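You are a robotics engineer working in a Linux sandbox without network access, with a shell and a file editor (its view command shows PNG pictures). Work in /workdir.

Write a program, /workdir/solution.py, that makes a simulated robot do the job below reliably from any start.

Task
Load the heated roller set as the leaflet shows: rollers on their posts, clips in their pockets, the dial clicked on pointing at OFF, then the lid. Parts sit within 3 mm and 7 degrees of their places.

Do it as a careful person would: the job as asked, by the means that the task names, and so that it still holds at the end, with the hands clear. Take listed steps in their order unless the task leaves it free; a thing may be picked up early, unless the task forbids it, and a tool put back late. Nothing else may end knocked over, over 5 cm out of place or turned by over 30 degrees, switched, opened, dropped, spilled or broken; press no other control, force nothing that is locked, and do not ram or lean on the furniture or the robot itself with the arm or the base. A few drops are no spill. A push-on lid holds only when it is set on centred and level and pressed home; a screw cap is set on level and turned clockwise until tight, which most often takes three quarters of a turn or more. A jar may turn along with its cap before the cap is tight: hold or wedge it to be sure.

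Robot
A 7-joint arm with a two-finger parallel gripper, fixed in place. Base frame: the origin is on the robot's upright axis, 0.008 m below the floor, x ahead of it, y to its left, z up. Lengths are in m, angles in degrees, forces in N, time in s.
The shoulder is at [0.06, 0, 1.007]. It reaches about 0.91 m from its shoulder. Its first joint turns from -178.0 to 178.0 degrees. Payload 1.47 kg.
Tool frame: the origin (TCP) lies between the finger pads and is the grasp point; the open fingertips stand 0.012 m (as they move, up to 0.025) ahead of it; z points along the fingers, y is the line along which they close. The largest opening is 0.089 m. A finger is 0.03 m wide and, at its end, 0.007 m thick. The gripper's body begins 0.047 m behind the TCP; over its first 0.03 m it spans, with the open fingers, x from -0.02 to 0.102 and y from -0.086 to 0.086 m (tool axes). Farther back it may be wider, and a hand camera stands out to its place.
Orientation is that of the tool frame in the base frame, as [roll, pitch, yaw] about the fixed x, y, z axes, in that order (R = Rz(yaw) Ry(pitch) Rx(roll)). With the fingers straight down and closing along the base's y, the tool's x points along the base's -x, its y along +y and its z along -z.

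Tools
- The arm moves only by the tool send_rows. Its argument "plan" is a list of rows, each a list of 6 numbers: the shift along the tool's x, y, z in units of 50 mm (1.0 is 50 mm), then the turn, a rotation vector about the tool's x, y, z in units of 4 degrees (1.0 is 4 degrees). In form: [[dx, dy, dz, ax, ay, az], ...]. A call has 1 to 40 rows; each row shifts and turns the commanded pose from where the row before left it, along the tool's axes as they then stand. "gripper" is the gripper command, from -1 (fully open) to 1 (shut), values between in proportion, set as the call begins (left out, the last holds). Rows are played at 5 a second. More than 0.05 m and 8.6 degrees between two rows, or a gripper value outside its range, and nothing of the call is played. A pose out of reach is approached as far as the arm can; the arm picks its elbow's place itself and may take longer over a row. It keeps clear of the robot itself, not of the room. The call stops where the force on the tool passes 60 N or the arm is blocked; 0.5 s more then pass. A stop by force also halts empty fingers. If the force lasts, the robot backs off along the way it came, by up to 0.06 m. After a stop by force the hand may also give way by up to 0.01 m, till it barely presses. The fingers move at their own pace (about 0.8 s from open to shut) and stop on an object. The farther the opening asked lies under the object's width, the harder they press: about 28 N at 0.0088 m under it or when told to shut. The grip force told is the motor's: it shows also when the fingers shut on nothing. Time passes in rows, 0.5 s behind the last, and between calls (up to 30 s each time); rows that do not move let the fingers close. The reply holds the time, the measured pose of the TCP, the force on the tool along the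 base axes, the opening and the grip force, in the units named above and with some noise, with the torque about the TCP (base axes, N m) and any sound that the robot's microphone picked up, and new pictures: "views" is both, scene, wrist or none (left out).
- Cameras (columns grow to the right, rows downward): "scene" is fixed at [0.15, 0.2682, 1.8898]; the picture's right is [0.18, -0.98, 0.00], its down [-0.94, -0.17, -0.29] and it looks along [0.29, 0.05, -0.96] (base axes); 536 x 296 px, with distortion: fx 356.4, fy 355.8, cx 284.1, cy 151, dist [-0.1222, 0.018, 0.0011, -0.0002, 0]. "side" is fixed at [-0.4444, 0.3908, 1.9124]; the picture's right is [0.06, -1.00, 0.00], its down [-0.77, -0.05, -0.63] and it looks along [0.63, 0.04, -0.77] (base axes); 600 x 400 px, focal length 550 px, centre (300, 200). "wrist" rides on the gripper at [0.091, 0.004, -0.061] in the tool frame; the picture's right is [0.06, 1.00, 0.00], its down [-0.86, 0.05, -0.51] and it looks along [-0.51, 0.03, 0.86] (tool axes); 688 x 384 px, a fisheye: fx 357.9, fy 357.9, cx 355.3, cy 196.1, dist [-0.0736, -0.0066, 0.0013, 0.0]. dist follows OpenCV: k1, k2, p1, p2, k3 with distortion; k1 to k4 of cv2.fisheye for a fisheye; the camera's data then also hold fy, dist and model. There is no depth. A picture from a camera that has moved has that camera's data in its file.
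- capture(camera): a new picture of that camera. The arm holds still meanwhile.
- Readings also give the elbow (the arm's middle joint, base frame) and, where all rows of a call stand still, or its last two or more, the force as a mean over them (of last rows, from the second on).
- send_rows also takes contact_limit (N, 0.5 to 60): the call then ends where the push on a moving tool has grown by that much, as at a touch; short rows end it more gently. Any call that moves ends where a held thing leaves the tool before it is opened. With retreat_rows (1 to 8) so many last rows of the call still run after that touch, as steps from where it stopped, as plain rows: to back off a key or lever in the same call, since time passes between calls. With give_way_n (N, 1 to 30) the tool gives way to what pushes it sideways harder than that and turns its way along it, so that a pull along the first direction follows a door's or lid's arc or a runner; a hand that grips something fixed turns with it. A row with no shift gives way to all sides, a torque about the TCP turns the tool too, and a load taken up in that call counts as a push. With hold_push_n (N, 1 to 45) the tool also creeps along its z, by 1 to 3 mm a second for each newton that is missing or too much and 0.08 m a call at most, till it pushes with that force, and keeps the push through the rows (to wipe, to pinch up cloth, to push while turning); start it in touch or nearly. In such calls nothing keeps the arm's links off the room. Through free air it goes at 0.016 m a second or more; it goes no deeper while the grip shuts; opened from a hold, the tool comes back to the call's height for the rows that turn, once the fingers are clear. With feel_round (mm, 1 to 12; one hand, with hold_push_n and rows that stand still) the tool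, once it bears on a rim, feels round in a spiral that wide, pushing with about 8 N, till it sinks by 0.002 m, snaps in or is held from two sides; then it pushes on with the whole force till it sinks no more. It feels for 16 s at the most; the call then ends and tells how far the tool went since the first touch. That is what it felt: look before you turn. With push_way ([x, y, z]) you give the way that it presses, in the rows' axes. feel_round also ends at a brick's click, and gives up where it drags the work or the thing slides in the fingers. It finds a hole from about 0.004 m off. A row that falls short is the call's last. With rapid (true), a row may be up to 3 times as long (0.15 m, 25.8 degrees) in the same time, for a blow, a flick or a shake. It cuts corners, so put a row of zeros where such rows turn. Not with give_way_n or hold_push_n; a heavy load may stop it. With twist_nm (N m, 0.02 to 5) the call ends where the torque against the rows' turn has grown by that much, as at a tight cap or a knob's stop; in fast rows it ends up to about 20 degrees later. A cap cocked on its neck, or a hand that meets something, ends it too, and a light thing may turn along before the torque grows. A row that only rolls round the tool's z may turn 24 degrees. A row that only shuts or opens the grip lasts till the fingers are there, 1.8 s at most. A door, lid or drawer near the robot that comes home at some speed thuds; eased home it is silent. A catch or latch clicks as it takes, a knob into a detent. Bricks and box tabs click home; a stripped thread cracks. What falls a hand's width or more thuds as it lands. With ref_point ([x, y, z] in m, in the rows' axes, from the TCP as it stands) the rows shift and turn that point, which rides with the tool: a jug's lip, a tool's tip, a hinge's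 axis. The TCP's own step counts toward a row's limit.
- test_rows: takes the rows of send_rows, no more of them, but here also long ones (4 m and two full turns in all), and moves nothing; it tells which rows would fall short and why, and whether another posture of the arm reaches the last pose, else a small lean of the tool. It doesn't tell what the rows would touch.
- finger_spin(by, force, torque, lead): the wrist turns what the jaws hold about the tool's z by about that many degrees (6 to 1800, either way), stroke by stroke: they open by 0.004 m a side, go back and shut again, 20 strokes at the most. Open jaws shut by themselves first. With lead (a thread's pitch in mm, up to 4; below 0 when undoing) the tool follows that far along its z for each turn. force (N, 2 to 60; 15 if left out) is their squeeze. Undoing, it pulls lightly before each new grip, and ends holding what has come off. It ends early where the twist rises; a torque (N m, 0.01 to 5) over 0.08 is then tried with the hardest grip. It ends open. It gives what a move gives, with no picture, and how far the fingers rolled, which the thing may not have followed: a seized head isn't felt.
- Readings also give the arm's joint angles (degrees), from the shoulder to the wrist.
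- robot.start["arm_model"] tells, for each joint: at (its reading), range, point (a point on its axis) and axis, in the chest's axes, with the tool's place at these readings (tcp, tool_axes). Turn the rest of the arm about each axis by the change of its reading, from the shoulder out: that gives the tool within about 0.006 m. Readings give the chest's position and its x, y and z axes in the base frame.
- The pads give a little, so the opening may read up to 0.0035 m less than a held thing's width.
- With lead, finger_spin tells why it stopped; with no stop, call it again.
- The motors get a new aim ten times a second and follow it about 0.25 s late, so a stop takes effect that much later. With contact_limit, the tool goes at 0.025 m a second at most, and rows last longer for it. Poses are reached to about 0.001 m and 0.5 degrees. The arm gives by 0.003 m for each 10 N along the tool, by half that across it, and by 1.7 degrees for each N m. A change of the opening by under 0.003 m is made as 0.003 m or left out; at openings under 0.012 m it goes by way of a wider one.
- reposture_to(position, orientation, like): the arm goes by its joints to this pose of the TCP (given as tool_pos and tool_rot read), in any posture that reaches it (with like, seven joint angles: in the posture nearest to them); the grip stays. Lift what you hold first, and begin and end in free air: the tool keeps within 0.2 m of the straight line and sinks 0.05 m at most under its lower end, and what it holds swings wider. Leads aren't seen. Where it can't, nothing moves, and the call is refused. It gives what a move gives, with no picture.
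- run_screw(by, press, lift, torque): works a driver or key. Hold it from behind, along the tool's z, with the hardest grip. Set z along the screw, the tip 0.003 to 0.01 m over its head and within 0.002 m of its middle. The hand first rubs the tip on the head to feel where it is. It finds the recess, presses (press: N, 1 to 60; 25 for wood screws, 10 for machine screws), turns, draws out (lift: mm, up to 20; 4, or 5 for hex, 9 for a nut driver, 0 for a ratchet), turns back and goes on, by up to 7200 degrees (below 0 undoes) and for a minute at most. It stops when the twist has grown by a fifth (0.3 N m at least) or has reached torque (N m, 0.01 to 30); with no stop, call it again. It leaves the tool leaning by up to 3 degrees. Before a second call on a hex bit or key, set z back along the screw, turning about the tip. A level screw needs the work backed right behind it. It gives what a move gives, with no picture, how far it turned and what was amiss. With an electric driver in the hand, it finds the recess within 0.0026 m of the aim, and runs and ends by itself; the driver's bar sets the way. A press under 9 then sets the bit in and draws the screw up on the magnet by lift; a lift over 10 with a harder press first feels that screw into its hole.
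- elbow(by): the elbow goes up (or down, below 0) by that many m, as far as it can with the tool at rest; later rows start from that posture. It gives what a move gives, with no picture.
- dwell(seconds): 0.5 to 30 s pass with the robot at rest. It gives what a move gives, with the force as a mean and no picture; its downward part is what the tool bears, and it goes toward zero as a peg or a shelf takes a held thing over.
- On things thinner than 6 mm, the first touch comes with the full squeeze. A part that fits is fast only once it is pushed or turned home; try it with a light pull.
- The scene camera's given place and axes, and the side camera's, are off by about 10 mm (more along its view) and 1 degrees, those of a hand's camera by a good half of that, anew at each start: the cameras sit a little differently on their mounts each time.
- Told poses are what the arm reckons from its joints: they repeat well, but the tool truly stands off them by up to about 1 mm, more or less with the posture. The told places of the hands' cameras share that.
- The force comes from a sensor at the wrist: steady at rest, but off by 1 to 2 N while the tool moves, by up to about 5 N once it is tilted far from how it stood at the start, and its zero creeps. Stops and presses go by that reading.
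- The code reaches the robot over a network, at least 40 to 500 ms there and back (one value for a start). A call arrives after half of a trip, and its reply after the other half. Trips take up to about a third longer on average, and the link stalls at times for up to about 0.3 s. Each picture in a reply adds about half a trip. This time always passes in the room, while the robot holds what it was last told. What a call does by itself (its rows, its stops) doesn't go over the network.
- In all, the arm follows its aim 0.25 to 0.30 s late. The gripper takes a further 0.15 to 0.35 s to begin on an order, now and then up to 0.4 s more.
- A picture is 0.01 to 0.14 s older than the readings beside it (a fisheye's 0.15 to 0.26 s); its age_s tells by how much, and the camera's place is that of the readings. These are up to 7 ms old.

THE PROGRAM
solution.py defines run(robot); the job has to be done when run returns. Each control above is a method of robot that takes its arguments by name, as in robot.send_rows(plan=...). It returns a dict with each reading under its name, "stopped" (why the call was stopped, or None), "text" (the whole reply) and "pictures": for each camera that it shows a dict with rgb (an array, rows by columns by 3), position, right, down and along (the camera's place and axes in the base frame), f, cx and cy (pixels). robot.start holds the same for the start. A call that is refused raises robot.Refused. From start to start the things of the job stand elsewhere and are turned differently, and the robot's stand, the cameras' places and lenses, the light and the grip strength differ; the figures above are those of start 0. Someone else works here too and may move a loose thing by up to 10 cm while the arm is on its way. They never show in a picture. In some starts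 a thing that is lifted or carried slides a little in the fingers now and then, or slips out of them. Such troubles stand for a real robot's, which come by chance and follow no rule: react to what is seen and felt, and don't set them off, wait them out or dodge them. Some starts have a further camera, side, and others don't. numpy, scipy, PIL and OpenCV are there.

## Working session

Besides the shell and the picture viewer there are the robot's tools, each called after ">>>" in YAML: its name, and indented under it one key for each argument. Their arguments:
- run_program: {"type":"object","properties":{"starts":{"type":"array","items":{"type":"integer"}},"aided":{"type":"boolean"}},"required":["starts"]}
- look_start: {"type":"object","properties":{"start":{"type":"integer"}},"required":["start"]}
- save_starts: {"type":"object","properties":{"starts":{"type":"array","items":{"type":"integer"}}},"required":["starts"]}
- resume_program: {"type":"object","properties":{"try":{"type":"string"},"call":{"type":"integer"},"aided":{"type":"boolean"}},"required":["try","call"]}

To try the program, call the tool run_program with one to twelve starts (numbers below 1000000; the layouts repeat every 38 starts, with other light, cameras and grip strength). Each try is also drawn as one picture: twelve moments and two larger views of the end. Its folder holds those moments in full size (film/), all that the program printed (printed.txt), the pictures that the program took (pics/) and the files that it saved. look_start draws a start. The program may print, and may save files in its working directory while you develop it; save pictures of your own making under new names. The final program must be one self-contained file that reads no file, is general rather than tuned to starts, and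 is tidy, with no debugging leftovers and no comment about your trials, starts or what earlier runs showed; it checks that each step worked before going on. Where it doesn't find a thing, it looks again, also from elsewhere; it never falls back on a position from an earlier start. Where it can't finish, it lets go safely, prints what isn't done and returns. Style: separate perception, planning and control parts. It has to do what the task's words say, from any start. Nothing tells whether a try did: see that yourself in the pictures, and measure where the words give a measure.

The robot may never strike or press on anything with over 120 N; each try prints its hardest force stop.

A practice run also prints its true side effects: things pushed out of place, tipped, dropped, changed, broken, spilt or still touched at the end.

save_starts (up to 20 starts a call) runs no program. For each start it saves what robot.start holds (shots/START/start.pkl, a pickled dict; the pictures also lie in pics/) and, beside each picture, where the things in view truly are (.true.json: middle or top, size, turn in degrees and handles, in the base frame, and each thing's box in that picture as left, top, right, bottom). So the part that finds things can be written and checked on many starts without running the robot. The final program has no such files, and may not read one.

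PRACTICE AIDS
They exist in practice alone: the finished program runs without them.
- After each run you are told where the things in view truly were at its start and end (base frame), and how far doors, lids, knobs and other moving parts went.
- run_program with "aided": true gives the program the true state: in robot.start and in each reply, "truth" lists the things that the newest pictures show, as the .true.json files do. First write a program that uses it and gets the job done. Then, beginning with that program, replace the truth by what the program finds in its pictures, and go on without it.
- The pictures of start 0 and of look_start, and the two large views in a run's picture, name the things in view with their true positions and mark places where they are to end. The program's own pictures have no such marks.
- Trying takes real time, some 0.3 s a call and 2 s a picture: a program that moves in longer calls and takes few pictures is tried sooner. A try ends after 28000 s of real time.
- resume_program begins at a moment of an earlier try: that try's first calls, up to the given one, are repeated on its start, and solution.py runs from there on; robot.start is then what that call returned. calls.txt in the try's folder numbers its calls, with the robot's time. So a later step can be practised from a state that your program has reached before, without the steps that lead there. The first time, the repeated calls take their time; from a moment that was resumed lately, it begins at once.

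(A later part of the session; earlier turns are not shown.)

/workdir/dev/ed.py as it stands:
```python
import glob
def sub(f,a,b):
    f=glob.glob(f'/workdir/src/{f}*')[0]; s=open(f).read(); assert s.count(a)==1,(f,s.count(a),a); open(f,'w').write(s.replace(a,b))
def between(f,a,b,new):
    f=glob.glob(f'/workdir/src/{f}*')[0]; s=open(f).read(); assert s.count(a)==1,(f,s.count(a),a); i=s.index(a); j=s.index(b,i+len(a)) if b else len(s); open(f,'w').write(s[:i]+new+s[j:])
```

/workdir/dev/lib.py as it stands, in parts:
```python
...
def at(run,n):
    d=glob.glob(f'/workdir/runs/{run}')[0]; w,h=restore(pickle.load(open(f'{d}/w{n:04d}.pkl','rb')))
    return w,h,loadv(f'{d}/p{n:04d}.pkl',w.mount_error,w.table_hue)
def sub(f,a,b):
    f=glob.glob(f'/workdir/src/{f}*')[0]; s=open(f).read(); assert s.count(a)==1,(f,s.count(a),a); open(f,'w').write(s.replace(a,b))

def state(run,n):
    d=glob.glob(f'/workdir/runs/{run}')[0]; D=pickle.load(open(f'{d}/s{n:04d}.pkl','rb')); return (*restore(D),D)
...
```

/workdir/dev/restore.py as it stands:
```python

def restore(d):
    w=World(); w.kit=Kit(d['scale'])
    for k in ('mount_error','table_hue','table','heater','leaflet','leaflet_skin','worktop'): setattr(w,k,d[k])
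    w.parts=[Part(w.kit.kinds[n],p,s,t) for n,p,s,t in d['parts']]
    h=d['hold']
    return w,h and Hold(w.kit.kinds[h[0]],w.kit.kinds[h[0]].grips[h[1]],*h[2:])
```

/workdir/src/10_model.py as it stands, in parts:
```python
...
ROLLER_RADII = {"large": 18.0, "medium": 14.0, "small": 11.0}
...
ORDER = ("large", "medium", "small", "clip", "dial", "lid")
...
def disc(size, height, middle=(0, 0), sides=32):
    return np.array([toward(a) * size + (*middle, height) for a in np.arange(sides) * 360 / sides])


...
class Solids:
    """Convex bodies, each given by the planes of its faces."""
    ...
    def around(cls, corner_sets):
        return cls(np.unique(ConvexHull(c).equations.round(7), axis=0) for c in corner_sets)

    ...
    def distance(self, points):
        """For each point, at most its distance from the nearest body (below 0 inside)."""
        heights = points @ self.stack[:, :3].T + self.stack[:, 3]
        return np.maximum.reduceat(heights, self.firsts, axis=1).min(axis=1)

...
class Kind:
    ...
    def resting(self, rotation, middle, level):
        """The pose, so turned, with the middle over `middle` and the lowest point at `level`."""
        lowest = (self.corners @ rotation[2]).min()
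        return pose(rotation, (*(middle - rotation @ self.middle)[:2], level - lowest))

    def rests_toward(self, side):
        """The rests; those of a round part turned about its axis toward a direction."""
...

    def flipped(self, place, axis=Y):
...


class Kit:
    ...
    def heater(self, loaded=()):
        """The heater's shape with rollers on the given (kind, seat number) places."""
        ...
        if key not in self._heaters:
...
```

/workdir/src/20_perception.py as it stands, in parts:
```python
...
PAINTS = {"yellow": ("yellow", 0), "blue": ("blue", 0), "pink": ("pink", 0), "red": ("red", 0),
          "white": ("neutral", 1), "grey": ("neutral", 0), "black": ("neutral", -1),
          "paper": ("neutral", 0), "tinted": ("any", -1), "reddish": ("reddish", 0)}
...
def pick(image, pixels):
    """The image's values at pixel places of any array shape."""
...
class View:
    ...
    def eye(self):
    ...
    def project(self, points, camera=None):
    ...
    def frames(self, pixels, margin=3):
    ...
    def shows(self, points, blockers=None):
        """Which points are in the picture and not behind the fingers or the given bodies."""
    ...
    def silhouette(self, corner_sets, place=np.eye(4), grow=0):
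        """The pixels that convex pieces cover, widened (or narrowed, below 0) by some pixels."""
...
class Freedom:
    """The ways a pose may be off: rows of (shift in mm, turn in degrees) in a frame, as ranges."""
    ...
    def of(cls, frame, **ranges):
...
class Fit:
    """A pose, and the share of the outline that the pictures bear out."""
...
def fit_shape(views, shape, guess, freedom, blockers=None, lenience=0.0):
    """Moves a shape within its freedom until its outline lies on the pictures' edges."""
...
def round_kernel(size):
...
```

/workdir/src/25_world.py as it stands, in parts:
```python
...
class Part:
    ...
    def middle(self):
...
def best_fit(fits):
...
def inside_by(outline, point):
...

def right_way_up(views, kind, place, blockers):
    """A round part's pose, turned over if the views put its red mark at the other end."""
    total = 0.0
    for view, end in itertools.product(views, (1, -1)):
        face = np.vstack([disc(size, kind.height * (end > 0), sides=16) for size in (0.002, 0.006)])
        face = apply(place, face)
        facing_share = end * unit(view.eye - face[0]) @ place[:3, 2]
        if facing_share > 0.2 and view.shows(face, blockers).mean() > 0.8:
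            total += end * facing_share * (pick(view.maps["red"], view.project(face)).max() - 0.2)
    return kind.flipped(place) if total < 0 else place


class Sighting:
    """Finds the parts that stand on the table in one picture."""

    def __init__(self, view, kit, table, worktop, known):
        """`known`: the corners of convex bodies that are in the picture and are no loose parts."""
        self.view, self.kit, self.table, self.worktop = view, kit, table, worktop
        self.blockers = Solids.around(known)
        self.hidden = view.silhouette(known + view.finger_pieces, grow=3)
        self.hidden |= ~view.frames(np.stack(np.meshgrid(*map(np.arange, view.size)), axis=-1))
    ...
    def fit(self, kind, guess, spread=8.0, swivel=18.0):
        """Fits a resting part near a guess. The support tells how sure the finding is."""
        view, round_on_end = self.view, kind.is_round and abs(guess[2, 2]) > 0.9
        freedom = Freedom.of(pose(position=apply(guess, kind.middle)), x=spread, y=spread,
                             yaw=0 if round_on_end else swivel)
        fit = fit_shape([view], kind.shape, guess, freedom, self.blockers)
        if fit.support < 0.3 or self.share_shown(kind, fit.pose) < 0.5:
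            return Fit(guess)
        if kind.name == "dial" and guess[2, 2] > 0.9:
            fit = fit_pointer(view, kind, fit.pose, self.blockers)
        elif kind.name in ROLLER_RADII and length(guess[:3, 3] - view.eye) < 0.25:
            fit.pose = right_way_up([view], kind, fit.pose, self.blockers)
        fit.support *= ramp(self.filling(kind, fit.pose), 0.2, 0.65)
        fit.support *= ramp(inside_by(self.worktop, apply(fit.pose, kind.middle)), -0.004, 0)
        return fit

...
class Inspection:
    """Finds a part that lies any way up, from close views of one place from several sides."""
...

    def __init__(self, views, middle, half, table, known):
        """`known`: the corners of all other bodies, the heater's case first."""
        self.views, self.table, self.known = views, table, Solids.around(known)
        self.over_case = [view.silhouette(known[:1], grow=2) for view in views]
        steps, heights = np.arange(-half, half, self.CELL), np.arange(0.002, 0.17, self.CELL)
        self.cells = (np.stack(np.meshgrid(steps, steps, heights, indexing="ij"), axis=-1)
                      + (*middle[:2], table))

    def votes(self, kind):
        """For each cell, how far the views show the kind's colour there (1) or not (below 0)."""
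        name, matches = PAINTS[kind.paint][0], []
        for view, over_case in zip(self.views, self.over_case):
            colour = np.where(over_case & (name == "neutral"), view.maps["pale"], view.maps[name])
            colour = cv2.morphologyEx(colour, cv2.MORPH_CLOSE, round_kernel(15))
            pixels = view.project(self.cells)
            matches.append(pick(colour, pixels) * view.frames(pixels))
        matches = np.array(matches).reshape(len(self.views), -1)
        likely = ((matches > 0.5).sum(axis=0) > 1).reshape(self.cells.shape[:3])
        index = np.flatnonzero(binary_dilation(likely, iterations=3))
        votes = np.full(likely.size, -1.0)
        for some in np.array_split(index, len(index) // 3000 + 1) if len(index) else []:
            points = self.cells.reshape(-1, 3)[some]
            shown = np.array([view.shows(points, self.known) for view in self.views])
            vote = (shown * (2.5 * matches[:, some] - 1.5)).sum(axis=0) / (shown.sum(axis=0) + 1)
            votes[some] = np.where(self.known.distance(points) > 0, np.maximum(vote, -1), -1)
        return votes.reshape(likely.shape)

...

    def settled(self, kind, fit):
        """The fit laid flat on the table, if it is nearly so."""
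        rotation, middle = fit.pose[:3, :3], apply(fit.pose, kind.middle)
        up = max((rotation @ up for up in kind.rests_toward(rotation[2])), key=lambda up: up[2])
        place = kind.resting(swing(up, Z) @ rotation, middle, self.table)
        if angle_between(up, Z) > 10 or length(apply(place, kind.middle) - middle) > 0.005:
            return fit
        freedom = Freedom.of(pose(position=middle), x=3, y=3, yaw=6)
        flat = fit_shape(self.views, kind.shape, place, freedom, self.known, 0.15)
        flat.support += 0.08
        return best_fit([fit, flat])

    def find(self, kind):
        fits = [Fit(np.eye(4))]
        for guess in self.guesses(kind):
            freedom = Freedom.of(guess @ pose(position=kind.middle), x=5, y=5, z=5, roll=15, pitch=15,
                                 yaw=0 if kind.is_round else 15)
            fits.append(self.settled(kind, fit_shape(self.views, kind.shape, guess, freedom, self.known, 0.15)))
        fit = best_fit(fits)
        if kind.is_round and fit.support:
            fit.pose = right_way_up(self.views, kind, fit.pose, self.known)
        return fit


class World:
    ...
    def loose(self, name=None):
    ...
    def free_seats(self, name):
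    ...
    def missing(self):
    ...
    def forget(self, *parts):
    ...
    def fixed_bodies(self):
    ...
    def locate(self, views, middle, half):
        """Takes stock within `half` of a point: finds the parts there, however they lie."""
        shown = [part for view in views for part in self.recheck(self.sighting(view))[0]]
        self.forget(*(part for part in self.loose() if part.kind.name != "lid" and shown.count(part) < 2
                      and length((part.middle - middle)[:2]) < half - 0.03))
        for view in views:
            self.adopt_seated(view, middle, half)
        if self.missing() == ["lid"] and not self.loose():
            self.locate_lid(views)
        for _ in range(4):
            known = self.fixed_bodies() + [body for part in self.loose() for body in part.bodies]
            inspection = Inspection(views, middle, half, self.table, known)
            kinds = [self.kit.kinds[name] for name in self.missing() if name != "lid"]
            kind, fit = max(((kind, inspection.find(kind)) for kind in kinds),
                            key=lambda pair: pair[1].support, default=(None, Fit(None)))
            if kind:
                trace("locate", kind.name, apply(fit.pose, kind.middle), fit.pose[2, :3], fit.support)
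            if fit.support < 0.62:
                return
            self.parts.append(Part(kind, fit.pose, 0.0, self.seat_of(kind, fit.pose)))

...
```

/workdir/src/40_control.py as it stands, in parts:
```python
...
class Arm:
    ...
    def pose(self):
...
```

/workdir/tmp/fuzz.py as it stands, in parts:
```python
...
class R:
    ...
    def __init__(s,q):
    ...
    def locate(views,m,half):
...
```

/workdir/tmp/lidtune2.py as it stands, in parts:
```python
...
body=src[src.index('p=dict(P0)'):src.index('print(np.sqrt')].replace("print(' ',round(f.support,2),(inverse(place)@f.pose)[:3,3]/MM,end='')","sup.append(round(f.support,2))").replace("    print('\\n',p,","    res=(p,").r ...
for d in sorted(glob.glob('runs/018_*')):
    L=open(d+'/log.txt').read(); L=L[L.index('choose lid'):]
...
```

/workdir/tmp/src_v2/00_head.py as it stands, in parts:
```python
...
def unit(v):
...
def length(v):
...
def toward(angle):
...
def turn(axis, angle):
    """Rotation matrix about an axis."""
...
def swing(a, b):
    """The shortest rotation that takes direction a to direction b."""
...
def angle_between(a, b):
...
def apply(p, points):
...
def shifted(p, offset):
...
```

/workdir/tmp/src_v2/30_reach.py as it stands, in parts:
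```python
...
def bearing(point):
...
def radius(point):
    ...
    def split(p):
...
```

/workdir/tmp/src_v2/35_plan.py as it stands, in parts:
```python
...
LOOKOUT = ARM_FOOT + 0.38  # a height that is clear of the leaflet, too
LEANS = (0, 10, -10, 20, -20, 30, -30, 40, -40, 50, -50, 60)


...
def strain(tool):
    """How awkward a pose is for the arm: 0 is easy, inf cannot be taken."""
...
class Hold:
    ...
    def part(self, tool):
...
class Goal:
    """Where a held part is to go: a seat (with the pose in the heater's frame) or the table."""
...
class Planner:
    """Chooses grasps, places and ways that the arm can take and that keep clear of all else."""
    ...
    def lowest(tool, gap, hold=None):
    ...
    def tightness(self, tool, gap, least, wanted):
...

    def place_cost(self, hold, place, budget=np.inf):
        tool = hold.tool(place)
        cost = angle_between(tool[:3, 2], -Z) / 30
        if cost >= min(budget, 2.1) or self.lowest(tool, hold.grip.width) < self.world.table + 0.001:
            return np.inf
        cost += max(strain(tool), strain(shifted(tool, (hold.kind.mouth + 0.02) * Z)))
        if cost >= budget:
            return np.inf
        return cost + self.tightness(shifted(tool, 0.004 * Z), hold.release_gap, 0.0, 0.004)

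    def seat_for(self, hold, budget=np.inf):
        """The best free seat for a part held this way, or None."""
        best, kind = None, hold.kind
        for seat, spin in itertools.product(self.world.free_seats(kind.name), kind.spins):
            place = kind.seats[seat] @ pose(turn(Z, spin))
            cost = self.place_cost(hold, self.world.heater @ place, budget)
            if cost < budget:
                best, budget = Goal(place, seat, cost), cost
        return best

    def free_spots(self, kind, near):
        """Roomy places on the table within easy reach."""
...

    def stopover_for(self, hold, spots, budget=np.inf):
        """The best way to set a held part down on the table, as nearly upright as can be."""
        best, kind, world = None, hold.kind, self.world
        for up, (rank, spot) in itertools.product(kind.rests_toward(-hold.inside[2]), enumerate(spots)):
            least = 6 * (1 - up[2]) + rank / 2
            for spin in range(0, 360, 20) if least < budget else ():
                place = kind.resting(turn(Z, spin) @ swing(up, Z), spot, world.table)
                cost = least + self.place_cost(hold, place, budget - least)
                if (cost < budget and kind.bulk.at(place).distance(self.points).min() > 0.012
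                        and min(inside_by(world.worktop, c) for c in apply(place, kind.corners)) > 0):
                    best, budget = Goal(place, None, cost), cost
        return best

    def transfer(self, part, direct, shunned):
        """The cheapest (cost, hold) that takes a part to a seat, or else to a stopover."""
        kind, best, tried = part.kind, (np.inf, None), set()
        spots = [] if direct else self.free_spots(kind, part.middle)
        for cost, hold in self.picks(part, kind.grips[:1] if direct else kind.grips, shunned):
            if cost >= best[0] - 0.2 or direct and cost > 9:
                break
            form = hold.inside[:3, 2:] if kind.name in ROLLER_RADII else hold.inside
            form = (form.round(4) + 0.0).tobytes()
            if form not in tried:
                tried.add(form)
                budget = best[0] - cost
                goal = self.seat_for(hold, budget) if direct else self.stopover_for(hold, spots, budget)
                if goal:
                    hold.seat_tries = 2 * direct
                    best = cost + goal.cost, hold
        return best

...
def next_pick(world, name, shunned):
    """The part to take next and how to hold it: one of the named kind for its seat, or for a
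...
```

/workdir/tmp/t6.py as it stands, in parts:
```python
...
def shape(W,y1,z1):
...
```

```bash
cd /workdir && cat tmp/fuzz.py && python - <<'E'
exec(open('dev/ed.py').read())
between('25','def right_way_up(','class Sighting:','''def right_way_up(views, kind, place, blockers):
    """A round part's pose, turned over if the views show its dark hole where its red mark should be."""
    total = 0.0
    for view, end in itertools.product(views, (1, -1)):
        rings = apply(place, [disc(share * kind.girth, kind.height * (end > 0)) for share in (0.1, 0.78)])
        facing_share = end * unit(view.eye - rings[0, 0]) @ place[:3, 2]
        if facing_share > 0.2 and view.shows(np.vstack(rings), blockers).mean() > 0.8:
            light, red = (np.median(pick(image, view.project(rings)), axis=1)
                          for image in (view.rgb[..., 0] + 1, view.redness))
            likeness = min(light[0] / light[1], 1.0) + np.clip(red[0] - red[1], 0, 0.3)
            total += end * (facing_share - 0.2) * (likeness - 0.78)
    return kind.flipped(place) if total < 0 else place


''')
sub('25','''        elif kind.name in ROLLER_RADII and length(guess[:3, 3] - view.eye) < 0.25:''','''        elif kind.is_round and length(guess[:3, 3] - view.eye) < 0.25:''')
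sub('25','''    def __init__(self, views, middle, half, table, known):
        """`known`: the corners of all other bodies, the heater's case first."""
        self.views, self.table, self.known = views, table, Solids.around(known)
''','''    def __init__(self, views, middle, half, table, worktop, known):
        """`known`: the corners of all other bodies, the heater's case first."""
        self.views, self.table, self.known = views, table, Solids.around(known)
        self.over_table = [view.silhouette([worktop, known[0]], grow=-2) for view in views]
''')
between('25','''        name, matches = PAINTS[kind.paint][0], []''','''    def settled(''','''        name, matches, framed = PAINTS[kind.paint][0], [], []
        cells = self.cells.reshape(-1, 3)
        for view, over_table, over_case in zip(self.views, self.over_table, self.over_case):
            colour = np.where(over_case & (name == "neutral"), view.maps["pale"], view.maps[name])
            colour = cv2.morphologyEx(colour * over_table, cv2.MORPH_CLOSE, round_kernel(15))
            pixels = view.project(cells)
            framed.append(view.frames(pixels) & (pick(over_table * 1.0, pixels) > 0.5))
            matches.append(pick(colour, pixels) * framed[-1])
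        matches, framed = np.array(matches), np.array(framed)
        likely = ((matches > 0.5).sum(axis=0) > 1).reshape(self.cells.shape[:3])
        index = np.flatnonzero(binary_dilation(likely, iterations=3))
        votes = np.full(likely.size, -1.0)
        for some in np.array_split(index, len(index) // 3000 + 1) if len(index) else []:
            shown = framed[:, some] & [view.shows(cells[some], self.known) for view in self.views]
            vote = (shown * (2.5 * matches[:, some] - 1.5)).sum(axis=0) / (shown.sum(axis=0) + 1)
            votes[some] = np.where(self.known.distance(cells[some]) > 0, np.maximum(vote, -1), -1)
        return votes.reshape(likely.shape)

    def clumps(self, votes, count=3):
        """Groups of cells where the votes are densest, the best first."""
        cells, density = self.cells.reshape(-1, 3), gaussian_filter(votes, 1.5).ravel()
        for _ in range(count):
            if density.max() < -0.2:
                return
            near = np.flatnonzero(length(cells - cells[density.argmax()]) < 0.05)
            yield cells[near[np.argsort(-density[near])[:250]]]
            density[near] = -1

    def guesses(self, kind, votes, spots, count=12):
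        """The poses about some spots, each turned another way, that gather the most votes."""
        step, found = 15 if kind.is_round else 30, []
        for tilt in range(0, 181, step):
            on_end = tilt in (0, 180)
            for side, half in itertools.product(range(0, 1 if kind.is_round or on_end else 180, step),
                                                (0,) if on_end else (0, 180)):
                yaws = half + np.arange(0, 1 if kind.is_round and on_end else 180, 15)
                rotations = np.array([turn(Z, yaw) @ turn(toward(side), tilt) for yaw in yaws])
                points = spots[:, None, None] + (kind.core - kind.middle) @ rotations.transpose(0, 2, 1)
                cells = np.moveaxis((points - self.cells[0, 0, 0]) / self.CELL, -1, 0)
                scores = map_coordinates(votes, cells, order=0, mode="grid-constant", cval=-1).mean(axis=2)
                i, j = np.unravel_index(scores.argmax(), scores.shape)
                found.append((scores.max() + 0.1 * (tilt % 90 == side % 90 == 0),
                              pose(rotations[j], spots[i] - rotations[j] @ kind.middle)))
        found.sort(key=lambda pair: -pair[0])
        return [place for score, place in found[:count] if score > 0]

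''')
between('25','''        fits = [Fit(np.eye(4))]
        for guess in self.guesses(kind):''','''        if kind.is_round and fit.support:''','''        fit, votes = Fit(np.eye(4)), self.votes(kind)
        for spots in self.clumps(votes):
            for guess in self.guesses(kind, votes, spots) if fit.support < 0.8 else ():
                freedom = Freedom.of(guess @ pose(position=kind.middle), x=5, y=5, z=5, roll=15, pitch=15,
                                     yaw=0 if kind.is_round else 15)
                free = fit_shape(self.views, kind.shape, guess, freedom, self.known, 0.15)
                fit = best_fit([fit, self.settled(kind, free)])
''')
sub('25','Inspection(views, middle, half, self.table, known)','Inspection(views, middle, half, self.table, self.worktop, known)')
E
cat > tmp/loc_test.py <<'E'
# replays every logged inspection offline: loc_test.py 'runglob'
exec(open('dev/lib.py').read())
import re
def trace(tag,*a):
    if tag=='locate': print('   ',a[0],a[1].round(3),a[2].round(1),round(a[3],2),end=';')
for d in sorted(glob.glob('runs/'+sys.argv[1])):
    L=open(d+'/log.txt').read().split('\n'); cnt=0
    for i,l in enumerate(L):
        if l.startswith(' inspect'):
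            cnt+=1
            if cnt>int(sys.argv[2]): break
            v=[float(x) for x in re.findall(r'-?\d+\.\d*',l)]; ns=[]
            for m in L[i+1:]:
                if not m.startswith('  '): break
                if 'picture' in m: ns.append(int(m.split()[0][1:]))
            ns=ns[:4]
            if len(ns)<2: continue
            w=at(d[5:],ns[-1])[0]; views=[at(d[5:],n)[2] for n in ns]; t=time.time()
            print(d[5:],ns[0],end=''); w.locate(views,np.array(v[:3]),v[3]); print(f' {time.time()-t:.0f}s',w.missing())
E
python tmp/loc_test.py '020*' 4
```

```text
# control-flow fuzz: teleporting robot, stubbed perception with random failures
exec(open('/workdir/dev/lib.py').read())
import random,types,traceback,io
D=pickle.load(open(sys.argv[1],'rb')); r0,c0=pickle.load(open(sorted(glob.glob(os.path.dirname(sys.argv[1])+'/p0*.pkl'))[0],'rb'))
class R:
    class Refused(Exception): pass
    def __init__(s,q):
        s.q=q; s.start=dict(r0,pictures=dict(wrist=c0['pictures']['wrist'],scene=c0['pictures']['wrist'])); s.T=tool_of(r0); s.gap=.089; s.n=0
    def rd(s,stop=None):
        s.n+=1
        return {'tool_pos':list(s.T[:3,3]),'tool_rot':list(Rotation.from_matrix(s.T[:3,:3]).as_euler('xyz',degrees=True)),'wrist_force':[0,0,0],'finger_gap':s.gap,'grasp_force':random.choice([0,28]),'joint angles':[0,0,random.choice([0]*9+[60]),0,0,0,0],'stopped':stop,'text':'','heard':'snap' if random.random()<.03 else None}
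    def send_rows(s,plan,gripper=None,**k):
        json.dumps([plan,gripper,k]); assert 0<len(plan)<=40
        for row in plan:
            assert length(np.array(row[:3]))<=1.0001 and length(np.array(row[3:]))*4<=8.6,row
        if gripper is not None:
            s.gap=(1-gripper)/2*.089
            if gripper==1 and random.random()>s.q: s.gap=s.w
        stop=None
        if random.random()<s.q/3: plan=plan[:len(plan)//2]; stop=random.choice(['force','the held thing left the tool'])
        for row in plan: s.T=s.T@pose(turn(np.array(row[3:]),4),np.array(row[:3])*.05)
        return s.rd(stop)
    def reposture_to(s,position,orientation,like):
        json.dumps([position,orientation,like]); s.T=tool_of(dict(tool_pos=position,tool_rot=orientation)); return s.rd()
for seed in range(int(sys.argv[2]),int(sys.argv[3])):
    random.seed(seed); q=[0,.03,.1,.25][seed%4]; rob=R(q); job=Job(rob); w,_=restore(D); W=job.world; W.__dict__.update(w.__dict__); job.surveyed=True
    ok=lambda:random.random()>q
    job.handler.look=lambda:types.SimpleNamespace(tool=job.arm.pose)
    pu=job.handler.pick_up
    def pick_up(p,h): rob.w=h.grip.width; return pu(p,h)
    job.handler.pick_up=pick_up
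    def notice(v):
        W.hints+=[polar(bearing(W.deck)+random.uniform(-50,50),random.uniform(.3,.9),W.table+.02)]
        return [p for p in W.loose() if ok()]
    W.notice=notice
    W.fit_held=lambda v,h:h.pose if ok() else (None if ok() else shifted(h.pose,-.008*Z))
    W.follow_heater=lambda *a:W.heater if ok() else None
    W.fit_seated=lambda *a:ok()
    def locate(views,m,half):
        for n in W.missing():
            if random.random()<.5:
                k=W.kit.kinds[n]; up=random.choice(k.rests)
                W.parts.append(Part(k,k.resting(turn(Z,random.uniform(0,360))@swing(up,Z),random.choice(Planner(W).free_spots(k,m)),W.table),0.0))
    W.locate=locate
    t=time.time(); o=sys.stdout; sys.stdout=b=io.StringIO()
    try: job.work(); job.finish()
    except Exception: sys.stdout=o; traceback.print_exc()
    sys.stdout=o; L=b.getvalue().splitlines()
    import collections
    print(seed,q,rob.n,round(time.time()-t),L[-1:],len(L), L[-9:-1] if 'Not' in ''.join(L[-1:]) else '')
020_start117 346 0s []
020_start119 231    clip [0.35  0.574 0.752] [0. 0. 1.] 0.81; 3s []
020_start120 235    small [0.581 0.124 0.75 ] [-0.  1.  0.] 0.99; 1s []
020_start120 246    small [0.623 0.299 0.79 ] [ 0.   0.9 -0.4] 0.46; 1s ['small']
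020_start120 254    small [0.594 0.329 0.812] [0.2 0.3 0.9] 0.55; 1s ['small']
020_start120 273    small [0.581 0.124 0.75 ] [-0.  1.  0.] 1.0; 1s []
020_start121 50    large [0.763 0.025 0.767] [-0.  0.  1.] 1.03; 2s []
020_start121 165    medium [0.798 0.158 0.767] [0. 0. 1.] 0.97; 1s []
020_start121 177    medium [0.798 0.158 0.767] [-0. -0.  1.] 1.01; 1s []
020_start121 189    medium [0.798 0.158 0.767] [ 0. -0.  1.] 0.99; 1s []
020_start123 71    large [0.136 0.391 0.749] [-0.  1.  0.] 1.05;    medium [0.201 0.505 0.745] [-0.  1. -0.] 1.02; 4s []
020_start123 121    large [0.128 0.404 0.749] [ 0.  1. -0.] 1.06; 2s []
020_start123 141    large [0.24  0.508 0.749] [-0.  1. -0.] 1.04;    clip [0.267 0.31  0.793] [-1.  -0.  -0.2] 0.41; 16s ['medium', 'small', 'clip']
020_start123 152    small [0.467 0.138 0.762] [ 0. -0.  1.] 1.08;    medium [0.   0.   0.03] [0. 0. 1.] 0.0; 3s ['medium']
020_start124 334    lid [0.319 0.291 0.832] [-0.   0.1  1. ] 0.73; 0s []
020_start124 349    lid [0.338 0.299 0.832] [-0.  0.  1.] 0.28; 0s ['lid']
020_start124 360    lid [0.323 0.311 0.824] [ 0. -0.  1.] 0.3; 0s ['lid']
020_start124 369    lid [0.323 0.307 0.826] [0.  0.1 1. ] 0.34; 0s ['lid']
020_start125 279    clip [0.431 0.555 0.78 ] [-1.   0.1 -0. ] 0.47; 8s ['clip']
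020_start125 293    clip [0.424 0.564 0.79 ] [ 0.1 -0.  -1. ] 0.37; 7s ['clip']
020_start125 306    clip [0.429 0.557 0.788] [-1.  0. -0.] 0.43; 8s ['clip']
020_start125 319    clip [0.424 0.563 0.784] [-0.4  0.1  0.9] 0.38; 8s ['clip']
020_start39 271    clip [0.306 0.44  0.766] [-0.  0.  1.] 0.92; 3s []
020_start51 336    dial [0.451 0.57  0.75 ] [-0. -0. -1.] 0.95; 1s []
```

```bash
cd /workdir && grep -v '^   ' runs/020_start124/log.txt | awk '/pressed/{f=1} f' | grep -v -E 'picture' | cut -c1-170 | grep -v -E 'send[0-9]* +p=|gripper.: -1' | head -60; python tmp/f.py 2 1 020_start124:329 020_start124:332 020_start124:334 020_start124:336
```

```text
 pressed True [-6.4  -2.87 21.13]
  #326 t=682.3 send6 {'gripper': 0.21} p=[0.3488, 0.1681, 0.8491] r=[-179.7, 0.0, 29.7] F=[0.25, -0.51, -0.22] gap=0.0347 g=0.2 q=[14, -16, 17, 154, 7, 41, -5]  
 heater #327 s=0.90 d=[0.52 0.38 0.84] e=[ 0.02 -0.07  0.14]
 seated #327 s=0.93 d=[ 0.81 -0.54  0.  ] e=[-0.    0.    0.91]
 step s0327 cpu=20 lid
 choose lid 3.12 [0.78 0.09 0.78] True
  #328 t=687.8 send20 {'gripper': 0.28} p=[0.778, 0.0874, 0.8753] r=[179.8, -9.9, 55.0] F=[-0.39, -0.24, -0.28] gap=0.0319 g=0.1 q=[0, 55, 10, 52, -1, 67, -49]  
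 pick #329 s=0.00 d=[0. 0. 0.] e=[0. 0. 0.]
Setback: the lid part does not lie as it seemed to
 step s0329 cpu=20 lid
 heater #332 s=0.82 d=[ 0.2  -0.56 -0.17] e=[ 0.07 -0.04 -0.1 ]
 inspect [0.778  0.0874 0.7521] 0.13
 locate lid [0.32 0.29 0.83] [-0.03  0.06  1.  ] 0.73
 step s0340 cpu=21 lid
 heater #342 s=0.74 d=[-0.32 -0.15  0.73] e=[-0.05  0.05  0.14]
 seated #342 s=0.97 d=[ 0.34 -0.1   0.  ] e=[-0.    0.    0.07]
 seated #342 s=0.96 d=[ 0.3   0.17 -0.  ] e=[-0.    0.    0.33]
 seated #342 s=0.96 d=[ 0.21 -0.26  0.  ] e=[-0.    0.    0.18]
 seated #342 s=0.90 d=[-0.82 -0.8   0.  ] e=[ 0.   -0.   -0.05]
 seated #342 s=0.83 d=[-0.14 -0.06  0.  ] e=[-0.    0.01  1.77]
 step s0342 cpu=21 lid
 choose lid 1.08 [0.32 0.29 0.83] True
  #343 t=732.0 send15 {'gripper': 0.28} p=[0.3164, 0.2864, 0.9228] r=[-176.7, -0.1, -39.4] F=[0.02, -0.32, -0.14] gap=0.0325 g=0.0 q=[5, -21, 41, 141, 17, 53, 74]  
 pick #344 s=0.00 d=[0. 0. 0.] e=[0. 0. 0.]
Setback: the lid part does not lie as it seemed to
 step s0344 cpu=21 lid
 heater #347 s=0.83 d=[ 0.03  0.08 -0.22] e=[ 0.07 -0.03 -0.08]
 inspect [0.3164 0.2864 0.8021] 0.13
 locate lid [0.34 0.3  0.83] [-0.01  0.01  1.  ] 0.28
 inspect [0.3795 0.2457 0.7986] 0.13
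 locate lid [0.32 0.31 0.82] [ 0.01 -0.01  1.  ] 0.3
 inspect [0.2515 0.3261 0.7986] 0.13
 locate lid [0.32 0.31 0.83] [0.01 0.07 1.  ] 0.34
 new lid [0.76 0.01 0.78] 0.72
 step s0384 cpu=24 lid
 heater #386 s=0.77 d=[0.14 0.38 0.68] e=[-0.07  0.06  0.08]
 seated #386 s=0.96 d=[ 0.24 -0.1   0.  ] e=[-0.   -0.   -0.11]
 seated #386 s=0.97 d=[ 0.39  0.06 -0.  ] e=[-0.   -0.   -0.41]
 seated #386 s=0.94 d=[ 0.16 -0.26  0.  ] e=[-0.   -0.   -0.09]
 seated #386 s=0.92 d=[-0.79 -0.84  0.01] e=[0.   0.   0.25]
 seated #386 s=0.86 d=[-0.13 -0.05  0.  ] e=[0.   0.01 2.  ]
 step s0386 cpu=24 lid
  #388 t=852.3 repo0  p=[0.4401, 0.2221, 1.1194] r=[179.9, -21.0, 30.5] F=[-0.8, -0.1, -0.2] gap=0.0887 g=0.1 q=[29, -24, 1, 122, 0, 61, 0]  
 choose lid 1.85 [0.76 0.01 0.78] True
  #389 t=857.8 send19 {'gripper': 0.28} p=[0.7579, 0.0042, 0.8749] r=[-180.0, -10.1, 54.4] F=[-0.15, -0.41, -0.14] gap=0.0325 g=0.1 q=[3, 48, -9, 64, 17, 64, -64]  
 pick #390 s=0.92 d=[-0.2   0.37 -0.04] e=[ 0.   -0.   -0.02]
  #392 t=862.0 send8 {'contact_limit': 4} p=[0.7586, 0.0053, 0.8387] r=[180.0, -10.1, 54.9] F=[-0.1, -0.3, 0.0] gap=0.0325 g=0.1 q=[3, 50, -8, 66, 17, 60, -65]  
  #393 t=864.1 send3 {'gripper': 1.0} p=[0.7599, 0.0045, 0.839] r=[180.0, -10.1, 54.8] F=[-0.11, -0.31, -0.01] gap=0.0161 g=28.2 q=[3, 50, -8, 66, 17, 60, -65]  
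 step s0393 cpu=25 lid
 held #395 s=0.99 d=[0.67 0.33 0.18] e=[ 0.   -0.17 -0.  ]
 heater #395 s=0.90 d=[-0.51 -0.03  0.54] e=[-0.03 -0.   -0.04]
  #396 t=876.2 send15 {'contact_limit': 3} p=[0.3233, 0.3061, 0.9002] r=[-180.0, -10.3, -32.1] F=[0.4, -0.1, -3.5] gap=0.0161 g=28.2 q=[55, -8, -1, 138, -14, 50, 95]  
  #397 t=877.3 send1 {'contact_limit': 3} p=[0.3228, 0.306, 0.8966] r=[-180.0, -10.3, -32.1] F=[0.1, 0.0, -3.5] gap=0.0161 g=27.6 q=[54, -8, -1, 138, -14, 50, 95]  
  #398 t=878.4 send1 {'contact_limit': 3} p=[0.3234, 0.3059, 0.8937] r=[179.9, -9.8, -32.1] F=[0.2, 0.0, -3.5] gap=0.0161 g=27.2 q=[54, -7, -1, 138, -13, 49, 94]  
  #399 t=880.8 send8 {'contact_limit': 3} p=[0.3236, 0.3064, 0.8862] r=[180.0, -10.3, -32.1] F=[0.3, -0.3, -3.6] gap=0.0161 g=28.1 q=[54, -6, 0, 139, -14, 48, 95]  
 mouth [ 0.42  0.28 -4.63] [ 0.3 -0.3 -3.6] (0, 0)
 down 1.41 [ 0.3 -0.3 -3.6]
  #400 t=882.5 send3 {'gripper': 0.48} p=[0.3235, 0.3064, 0.8863] r=[180.0, -10.3, -32.1] F=[0.32, -0.14, -1.25] gap=0.0229 g=0.0 q=[54, -6, 0, 139, -14, 48, 95]  
 heater #402 s=0.86 d=[-0.15  0.36  0.68] e=[-0.11 -0.04 -0.06]
 seated #402 s=0.93 d=[-0.26 -0.35  0.65] e=[ 0.06 -0.04  0.17]
```

```bash
cd /workdir && python - <<'E'
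exec(open('dev/ed.py').read())
between('35','    def place_cost(','    def seat_for(','''    def place_cost(self, hold, place, budget=np.inf):
        tool = hold.tool(place)
        lean = angle_between(tool[:3, 2], -Z)
        if lean > MOST_LEAN or lean / 30 >= budget:
            return np.inf
        cost = lean / 30 + max(strain(tool), strain(shifted(tool, (hold.kind.mouth + 0.02) * Z)))
        if cost >= budget or self.lowest(tool, hold.grip.width) < self.world.table + 0.001:
            return np.inf
        return cost + self.tightness(shifted(tool, 0.004 * Z), hold.release_gap, 0.0, 0.004)

''')
between('35','    def stopover_for(','    def transfer(','''    def stopover_for(self, hold, spots, budget=np.inf):
        """The best way to set a held part down on the table: as nearly upright as can be, else with
        its top toward the robot. It may fall a few millimetres where the fingers reach below it."""
        best, kind, world = None, hold.kind, self.world
        for up in kind.rests_toward(-hold.inside[2]):
            rest = kind.resting(swing(up, Z), np.zeros(3), 0.0)
            fall = max(0.0, 0.0015 - self.lowest(hold.tool(rest), hold.grip.width))
            if fall > 0.005 or angle_between(hold.tool(rest)[:3, 2], -Z) > MOST_LEAN:
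                continue
            for rank, spot in enumerate(spots):
                least = 20 * (1 - up[2]) + 500 * fall + rank / 2
                for spin in range(0, 360, 20) if least < budget else ():
                    place = pose(turn(Z, spin), spot + fall * Z) @ rest
                    cost = least + length(place[:2, 2]) + place[:3, 2] @ toward(bearing(spot))
                    cost += self.place_cost(hold, place, budget - cost)
                    if (cost < budget and kind.bulk.at(place).distance(self.points).min() > 0.012
                            and min(inside_by(world.worktop, c) for c in apply(place, kind.corners)) > 0):
                        best, budget = Goal(place, None, cost), cost
        return best

''')
sub('35','''LEANS = (0, 10, -10, 20, -20, 30, -30, 40, -40, 50, -50, 60)
''','''LEANS, MOST_LEAN = (0, 10, -10, 20, -20, 30, -30, 40, -40, 50, -50, 60), 66
''')
E
cat > tmp/turn_test.py <<'E'
# offline: how many regrasps until a fallen part can be seated
exec(open('dev/lib.py').read())
rng=np.random.default_rng(int(sys.argv[1])); runs=[d[5:] for d in sorted(glob.glob('runs/018_*'))]+['020_start0','020_start122','020_start117','020_start13']
for name in sys.argv[2].split(','):
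  for rep in range(int(sys.argv[3])):
    run=rng.choice(runs)
    for f in sorted(glob.glob(f'runs/{run}/s0*.pkl'))[1:]:
        w,h,D=state(run,int(f[-8:-4]))
        if not h and next(n for n in ORDER if w.free_seats(n))==name and (len(w.free_seats(name))==1 or rng.random()<.3): break
    k=w.kit.kinds[name]; part=w.loose(name)[0]; w.forget(*w.loose(name)[1:]); home=part.middle
    for up in ([k.rests[i] for i in (1,3,5)] if name=='clip' else [X,-Z]):
        pl=Planner(w,k,part)
        while 1:
            part.pose=k.resting(turn(Z,rng.uniform(0,360))@swing(up,Z),home+(w.deck-home)*rng.uniform(0,.7)+rng.normal(0,.04,3),w.table)
            if k.bulk.at(part.pose).distance(pl.points).min()>.002 and inside_by(w.worktop,part.middle)>.02 and Solids.around(w.fixed_bodies()+[b for p in w.loose() if p is not part for b in p.bodies]).distance(part.middle[None])[0]>0: break
        t=time.time(); o=f'{run} {name} up={up.round(0)} r={radius(part.middle):.2f} room={k.bulk.at(part.pose).distance(pl.points).min()*1000:.0f}:'
        for i in range(6):
            p,hold=next_pick(w,name,[])
            if not p: o+=' NONE'; break
            lean=lambda T:round(np.degrees(np.arcsin(T[2,0])))
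            o+=f' [{p.kind.name if p is not part else ""} g{[g is hold.grip for g in p.kind.grips].index(True)} {lean(hold.tool(p.pose))}'
            w.forget(p); P=Planner(w,p.kind)
            if hold.seat_tries: g=P.seat_for(hold); o+=f'>{lean(hold.tool(w.heater@g.place))} SEAT]'; w.parts.append(p); break
            g=P.stopover_for(hold,P.free_spots(p.kind,p.middle)); p.pose=p.kind.resting(g.place[:3,:3],apply(g.place,p.kind.middle),w.table); w.parts.append(p)
            o+=f'>{lean(hold.tool(g.place))} z{p.pose[2,2]:.0f} f{(g.place[2,3]-p.pose[2,3])*1000:.0f}]'
        print(o,f'{time.time()-t:.0f}s',flush=True)
E
(python tmp/turn_test.py 0 large,small 5 > tmp/o1.txt &  python tmp/turn_test.py 0 clip,dial 5 > tmp/o2.txt; wait); cat tmp/o1.txt tmp/o2.txt
```

```text
020_start117 large up=[1. 0. 0.] r=0.35 room=21: [ g0 0>0 z0 f0] [ g2 10>10 z0 f0] [ g2 10>10 z0 f0] [ g2 10>10 z0 f0] [ g2 10>10 z0 f0] [ g2 10>10 z0 f0] 3s
020_start117 large up=[-0. -0. -1.] r=0.35 room=35: [ g1 -30>60 z0 f0] [ g0 30>-60 SEAT] 5s
020_start0 large up=[1. 0. 0.] r=0.55 room=6: [ g0 -30>60 SEAT] 0s
020_start0 large up=[-0. -0. -1.] r=0.54 room=5: [ g3 -50>40 z0 f0] [ g0 30>-60 SEAT] 7s
018_start89 large up=[1. 0. 0.] r=0.50 room=11: [ g1 0>0 z0 f0] [ g0 0>0 z0 f0] [ g0 0>0 z0 f0] [ g0 0>0 z0 f0] [ g0 0>0 z0 f0] [ g0 0>0 z0 f0] 4s
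018_start89 large up=[-0. -0. -1.] r=0.49 room=9: [ g3 -30>60 z0 f3] [ g2 -30>60 z1 f0] [ g0 0>0 SEAT] 8s
018_start78 large up=[1. 0. 0.] r=0.56 room=52: [ g2 -30>60 z1 f1] [ g0 0>0 SEAT] 1s
018_start78 large up=[-0. -0. -1.] r=0.52 room=45: [ g2 -40>50 z0 f0] [ g0 30>-60 SEAT] 6s
020_start117 large up=[1. 0. 0.] r=0.37 room=15: [ g2 0>0 z0 f0] [ g0 10>10 z0 f0] [ g0 10>10 z0 f0] [ g0 10>10 z0 f0] [ g0 10>10 z0 f0] [ g0 10>10 z0 f0] 4s
020_start117 large up=[-0. -0. -1.] r=0.40 room=21: [ g3 -30>60 z0 f0] [ g0 30>-60 SEAT] 5s
020_start122 small up=[1. 0. 0.] r=0.56 room=9: [ g4 0>0 z0 f0] [ g0 0>0 z0 f0] [ g0 0>0 z0 f0] [ g0 0>0 z0 f0] [ g0 0>0 z0 f0] [ g0 0>0 z0 f0] 3s
020_start122 small up=[-0. -0. -1.] r=0.57 room=76: [ g1 60>-30 z0 f0] [ g0 30>-60 SEAT] 6s
020_start13 small up=[1. 0. 0.] r=0.41 room=89: [ g0 -30>60 SEAT] 0s
020_start13 small up=[-0. -0. -1.] r=0.48 room=6: [ g2 -30>60 z0 f0] [ g0 0>0 z0 f0] [ g0 0>0 z0 f0] [ g0 0>0 z0 f0] [ g0 0>0 z0 f0] [ g0 0>0 z0 f0] 13s
018_start111 small up=[1. 0. 0.] r=0.51 room=50: [ g0 30>-60 SEAT] 0s
018_start111 small up=[-0. -0. -1.] r=0.50 room=8: [ g1 60>-30 z0 f0] [ g0 0>0 z0 f0] [ g0 0>0 z0 f0] [ g0 0>0 z0 f0] [ g0 0>0 z0 f0] [ g0 0>0 z0 f0] 10s
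020_start0 small up=[1. 0. 0.] r=0.44 room=37: [ g0 30>-60 SEAT] 0s
020_start0 small up=[-0. -0. -1.] r=0.48 room=14: [ g1 60>-30 z0 f1] [ g0 0>0 z0 f0] [ g0 0>0 z0 f0] [ g0 0>0 z0 f0] [ g0 0>0 z0 f0] [ g0 0>0 z0 f0] 11s
020_start117 small up=[1. 0. 0.] r=0.50 room=5: [ g4 -10>0 z0 f0] [ g0 0>0 z0 f0] [ g0 0>0 z0 f0] [ g0 0>0 z0 f0] [ g0 0>0 z0 f0] [ g0 0>0 z0 f0] 3s
020_start117 small up=[-0. -0. -1.] r=0.63 room=94: [ g1 60>-30 z0 f0] [ g0 0>0 z0 f0] [ g0 0>0 z0 f0] [ g0 0>0 z0 f0] [ g0 0>0 z0 f0] [ g0 0>0 z0 f0] 7s
020_start117 clip up=[ 0. -1. -0.] r=0.47 room=72: [ g1 0>0 z-0 f0] [ g1 0>0 z-0 f0] [ g1 0>0 z-0 f0] [ g1 0>0 z-0 f0] [ g1 0>0 z-0 f0] [ g1 0>0 z-0 f0] 1s
020_start117 clip up=[1. 0. 0.] r=0.39 room=86: [ g0 -30>60 SEAT] 0s
020_start117 clip up=[-0. -0. -1.] r=0.46 room=68: [ g0 -30>60 z0 f0] [ g0 40>-50 SEAT] 1s
020_start0 clip up=[ 0. -1. -0.] r=0.46 room=102: [ g1 0>0 z-0 f0] [ g1 0>0 z-0 f0] [ g1 0>0 z-0 f0] [ g1 0>0 z-0 f0] [ g1 0>0 z-0 f0] [ g1 0>0 z-0 f0] 1s
020_start0 clip up=[1. 0. 0.] r=0.47 room=65: [ g0 0>0 z0 f0] [ g0 0>0 z0 f0] [ g0 0>0 z0 f0] [ g0 0>0 z0 f0] [ g0 0>0 z0 f0] [ g0 0>0 z0 f0] 2s
020_start0 clip up=[-0. -0. -1.] r=0.49 room=53: [ g0 -30>60 z0 f0] [ g0 0>0 z0 f0] [ g0 0>0 z0 f0] [ g0 0>0 z0 f0] [ g0 0>0 z0 f0] [ g0 0>0 z0 f0] 2s
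018_start78 clip up=[ 0. -1. -0.] r=0.49 room=46: [ g1 0>0 z-0 f0] [ g1 0>0 z-0 f0] [ g1 0>0 z-0 f0] [ g1 0>0 z-0 f0] [ g1 0>0 z-0 f0] [ g1 0>0 z-0 f0] 1s
018_start78 clip up=[1. 0. 0.] r=0.39 room=80: [ g0 30>-60 SEAT] 0s
018_start78 clip up=[-0. -0. -1.] r=0.40 room=32: [ g0 -30>60 z0 f0] [ g0 30>-60 SEAT] 1s
020_start117 clip up=[ 0. -1. -0.] r=0.50 room=98: [ g1 0>0 z-0 f0] [ g1 0>0 z-0 f0] [ g1 0>0 z-0 f0] [ g1 0>0 z-0 f0] [ g1 0>0 z-0 f0] [ g1 0>0 z-0 f0] 1s
020_start117 clip up=[1. 0. 0.] r=0.48 room=93: [ g0 40>-50 SEAT] 0s
020_start117 clip up=[-0. -0. -1.] r=0.52 room=81: [ g0 -30>60 z0 f0] [ g0 40>-50 SEAT] 1s
020_start0 clip up=[ 0. -1. -0.] r=0.42 room=95: [ g1 0>0 z-0 f0] [ g1 0>0 z-0 f0] [ g1 0>0 z-0 f0] [ g1 0>0 z-0 f0] [ g1 0>0 z-0 f0] [ g1 0>0 z-0 f0] 1s
020_start0 clip up=[1. 0. 0.] r=0.44 room=194: [ g0 -30>60 z1 f0] [ g0 0>0 SEAT] 0s
020_start0 clip up=[-0. -0. -1.] r=0.40 room=20: [ g0 -40>50 z0 f0] [ g0 0>0 z0 f0] [ g0 0>0 z0 f0] [ g0 0>0 z0 f0] [ g0 0>0 z0 f0] [ g0 0>0 z0 f0] 2s
020_start13 dial up=[1. 0. 0.] r=0.64 room=130: [ g0 0>0 z0 f0] [ g0 0>0 z0 f0] [ g0 0>0 z0 f0] [ g0 0>0 z0 f0] [ g0 0>0 z0 f0] [ g0 0>0 z0 f0] 2s
020_start13 dial up=[-0. -0. -1.] r=0.61 room=75: [ g1 0>0 z-1 f0] [ g1 0>0 z-1 f0] [ g1 0>0 z-1 f0] [ g1 0>0 z-1 f0] [ g1 0>0 z-1 f0] [ g1 0>0 z-1 f0] 9s
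020_start117 dial up=[1. 0. 0.] r=0.43 room=75: [ g0 0>0 z0 f0] [ g0 0>0 z0 f0] [ g0 0>0 z0 f0] [ g0 0>0 z0 f0] [ g0 0>0 z0 f0] [ g0 0>0 z0 f0] 2s
020_start117 dial up=[-0. -0. -1.] r=0.51 room=180: [ g1 0>0 z-1 f0] [ g1 0>0 z-1 f0] [ g1 0>0 z-1 f0] [ g1 0>0 z-1 f0] [ g1 0>0 z-1 f0] [ g1 0>0 z-1 f0] 7s
020_start0 dial up=[1. 0. 0.] r=0.57 room=6: [ g1 -10>-10 z0 f0] [ g0 0>0 z0 f0] [ g0 0>0 z0 f0] [ g0 0>0 z0 f0] [ g0 0>0 z0 f0] [ g0 0>0 z0 f0] 3s
020_start0 dial up=[-0. -0. -1.] r=0.65 room=184: [ g1 0>0 z-1 f0] [ g1 0>0 z-1 f0] [ g1 0>0 z-1 f0] [ g1 0>0 z-1 f0] [ g1 0>0 z-1 f0] [ g1 0>0 z-1 f0] 7s
018_start100 dial up=[1. 0. 0.] r=0.41 room=151: [ g0 0>0 z0 f0] [ g0 0>0 z0 f0] [ g0 0>0 z0 f0] [ g0 0>0 z0 f0] [ g0 0>0 z0 f0] [ g0 0>0 z0 f0] 2s
018_start100 dial up=[-0. -0. -1.] r=0.59 room=320: [ g1 0>0 z-1 f0] [ g1 0>0 z-1 f0] [ g1 0>0 z-1 f0] [ g1 0>0 z-1 f0] [ g1 0>0 z-1 f0] [ g1 0>0 z-1 f0] 6s
020_start117 dial up=[1. 0. 0.] r=0.56 room=125: [ g0 0>0 z0 f0] [ g0 0>0 z0 f0] [ g0 0>0 z0 f0] [ g0 0>0 z0 f0] [ g0 0>0 z0 f0] [ g0 0>0 z0 f0] 2s
020_start117 dial up=[-0. -0. -1.] r=0.49 room=57: [ g1 0>0 z-1 f0] [ g1 0>0 z-1 f0] [ g1 0>0 z-1 f0] [ g1 0>0 z-1 f0] [ g1 0>0 z-1 f0] [ g1 0>0 z-1 f0] 9s
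```

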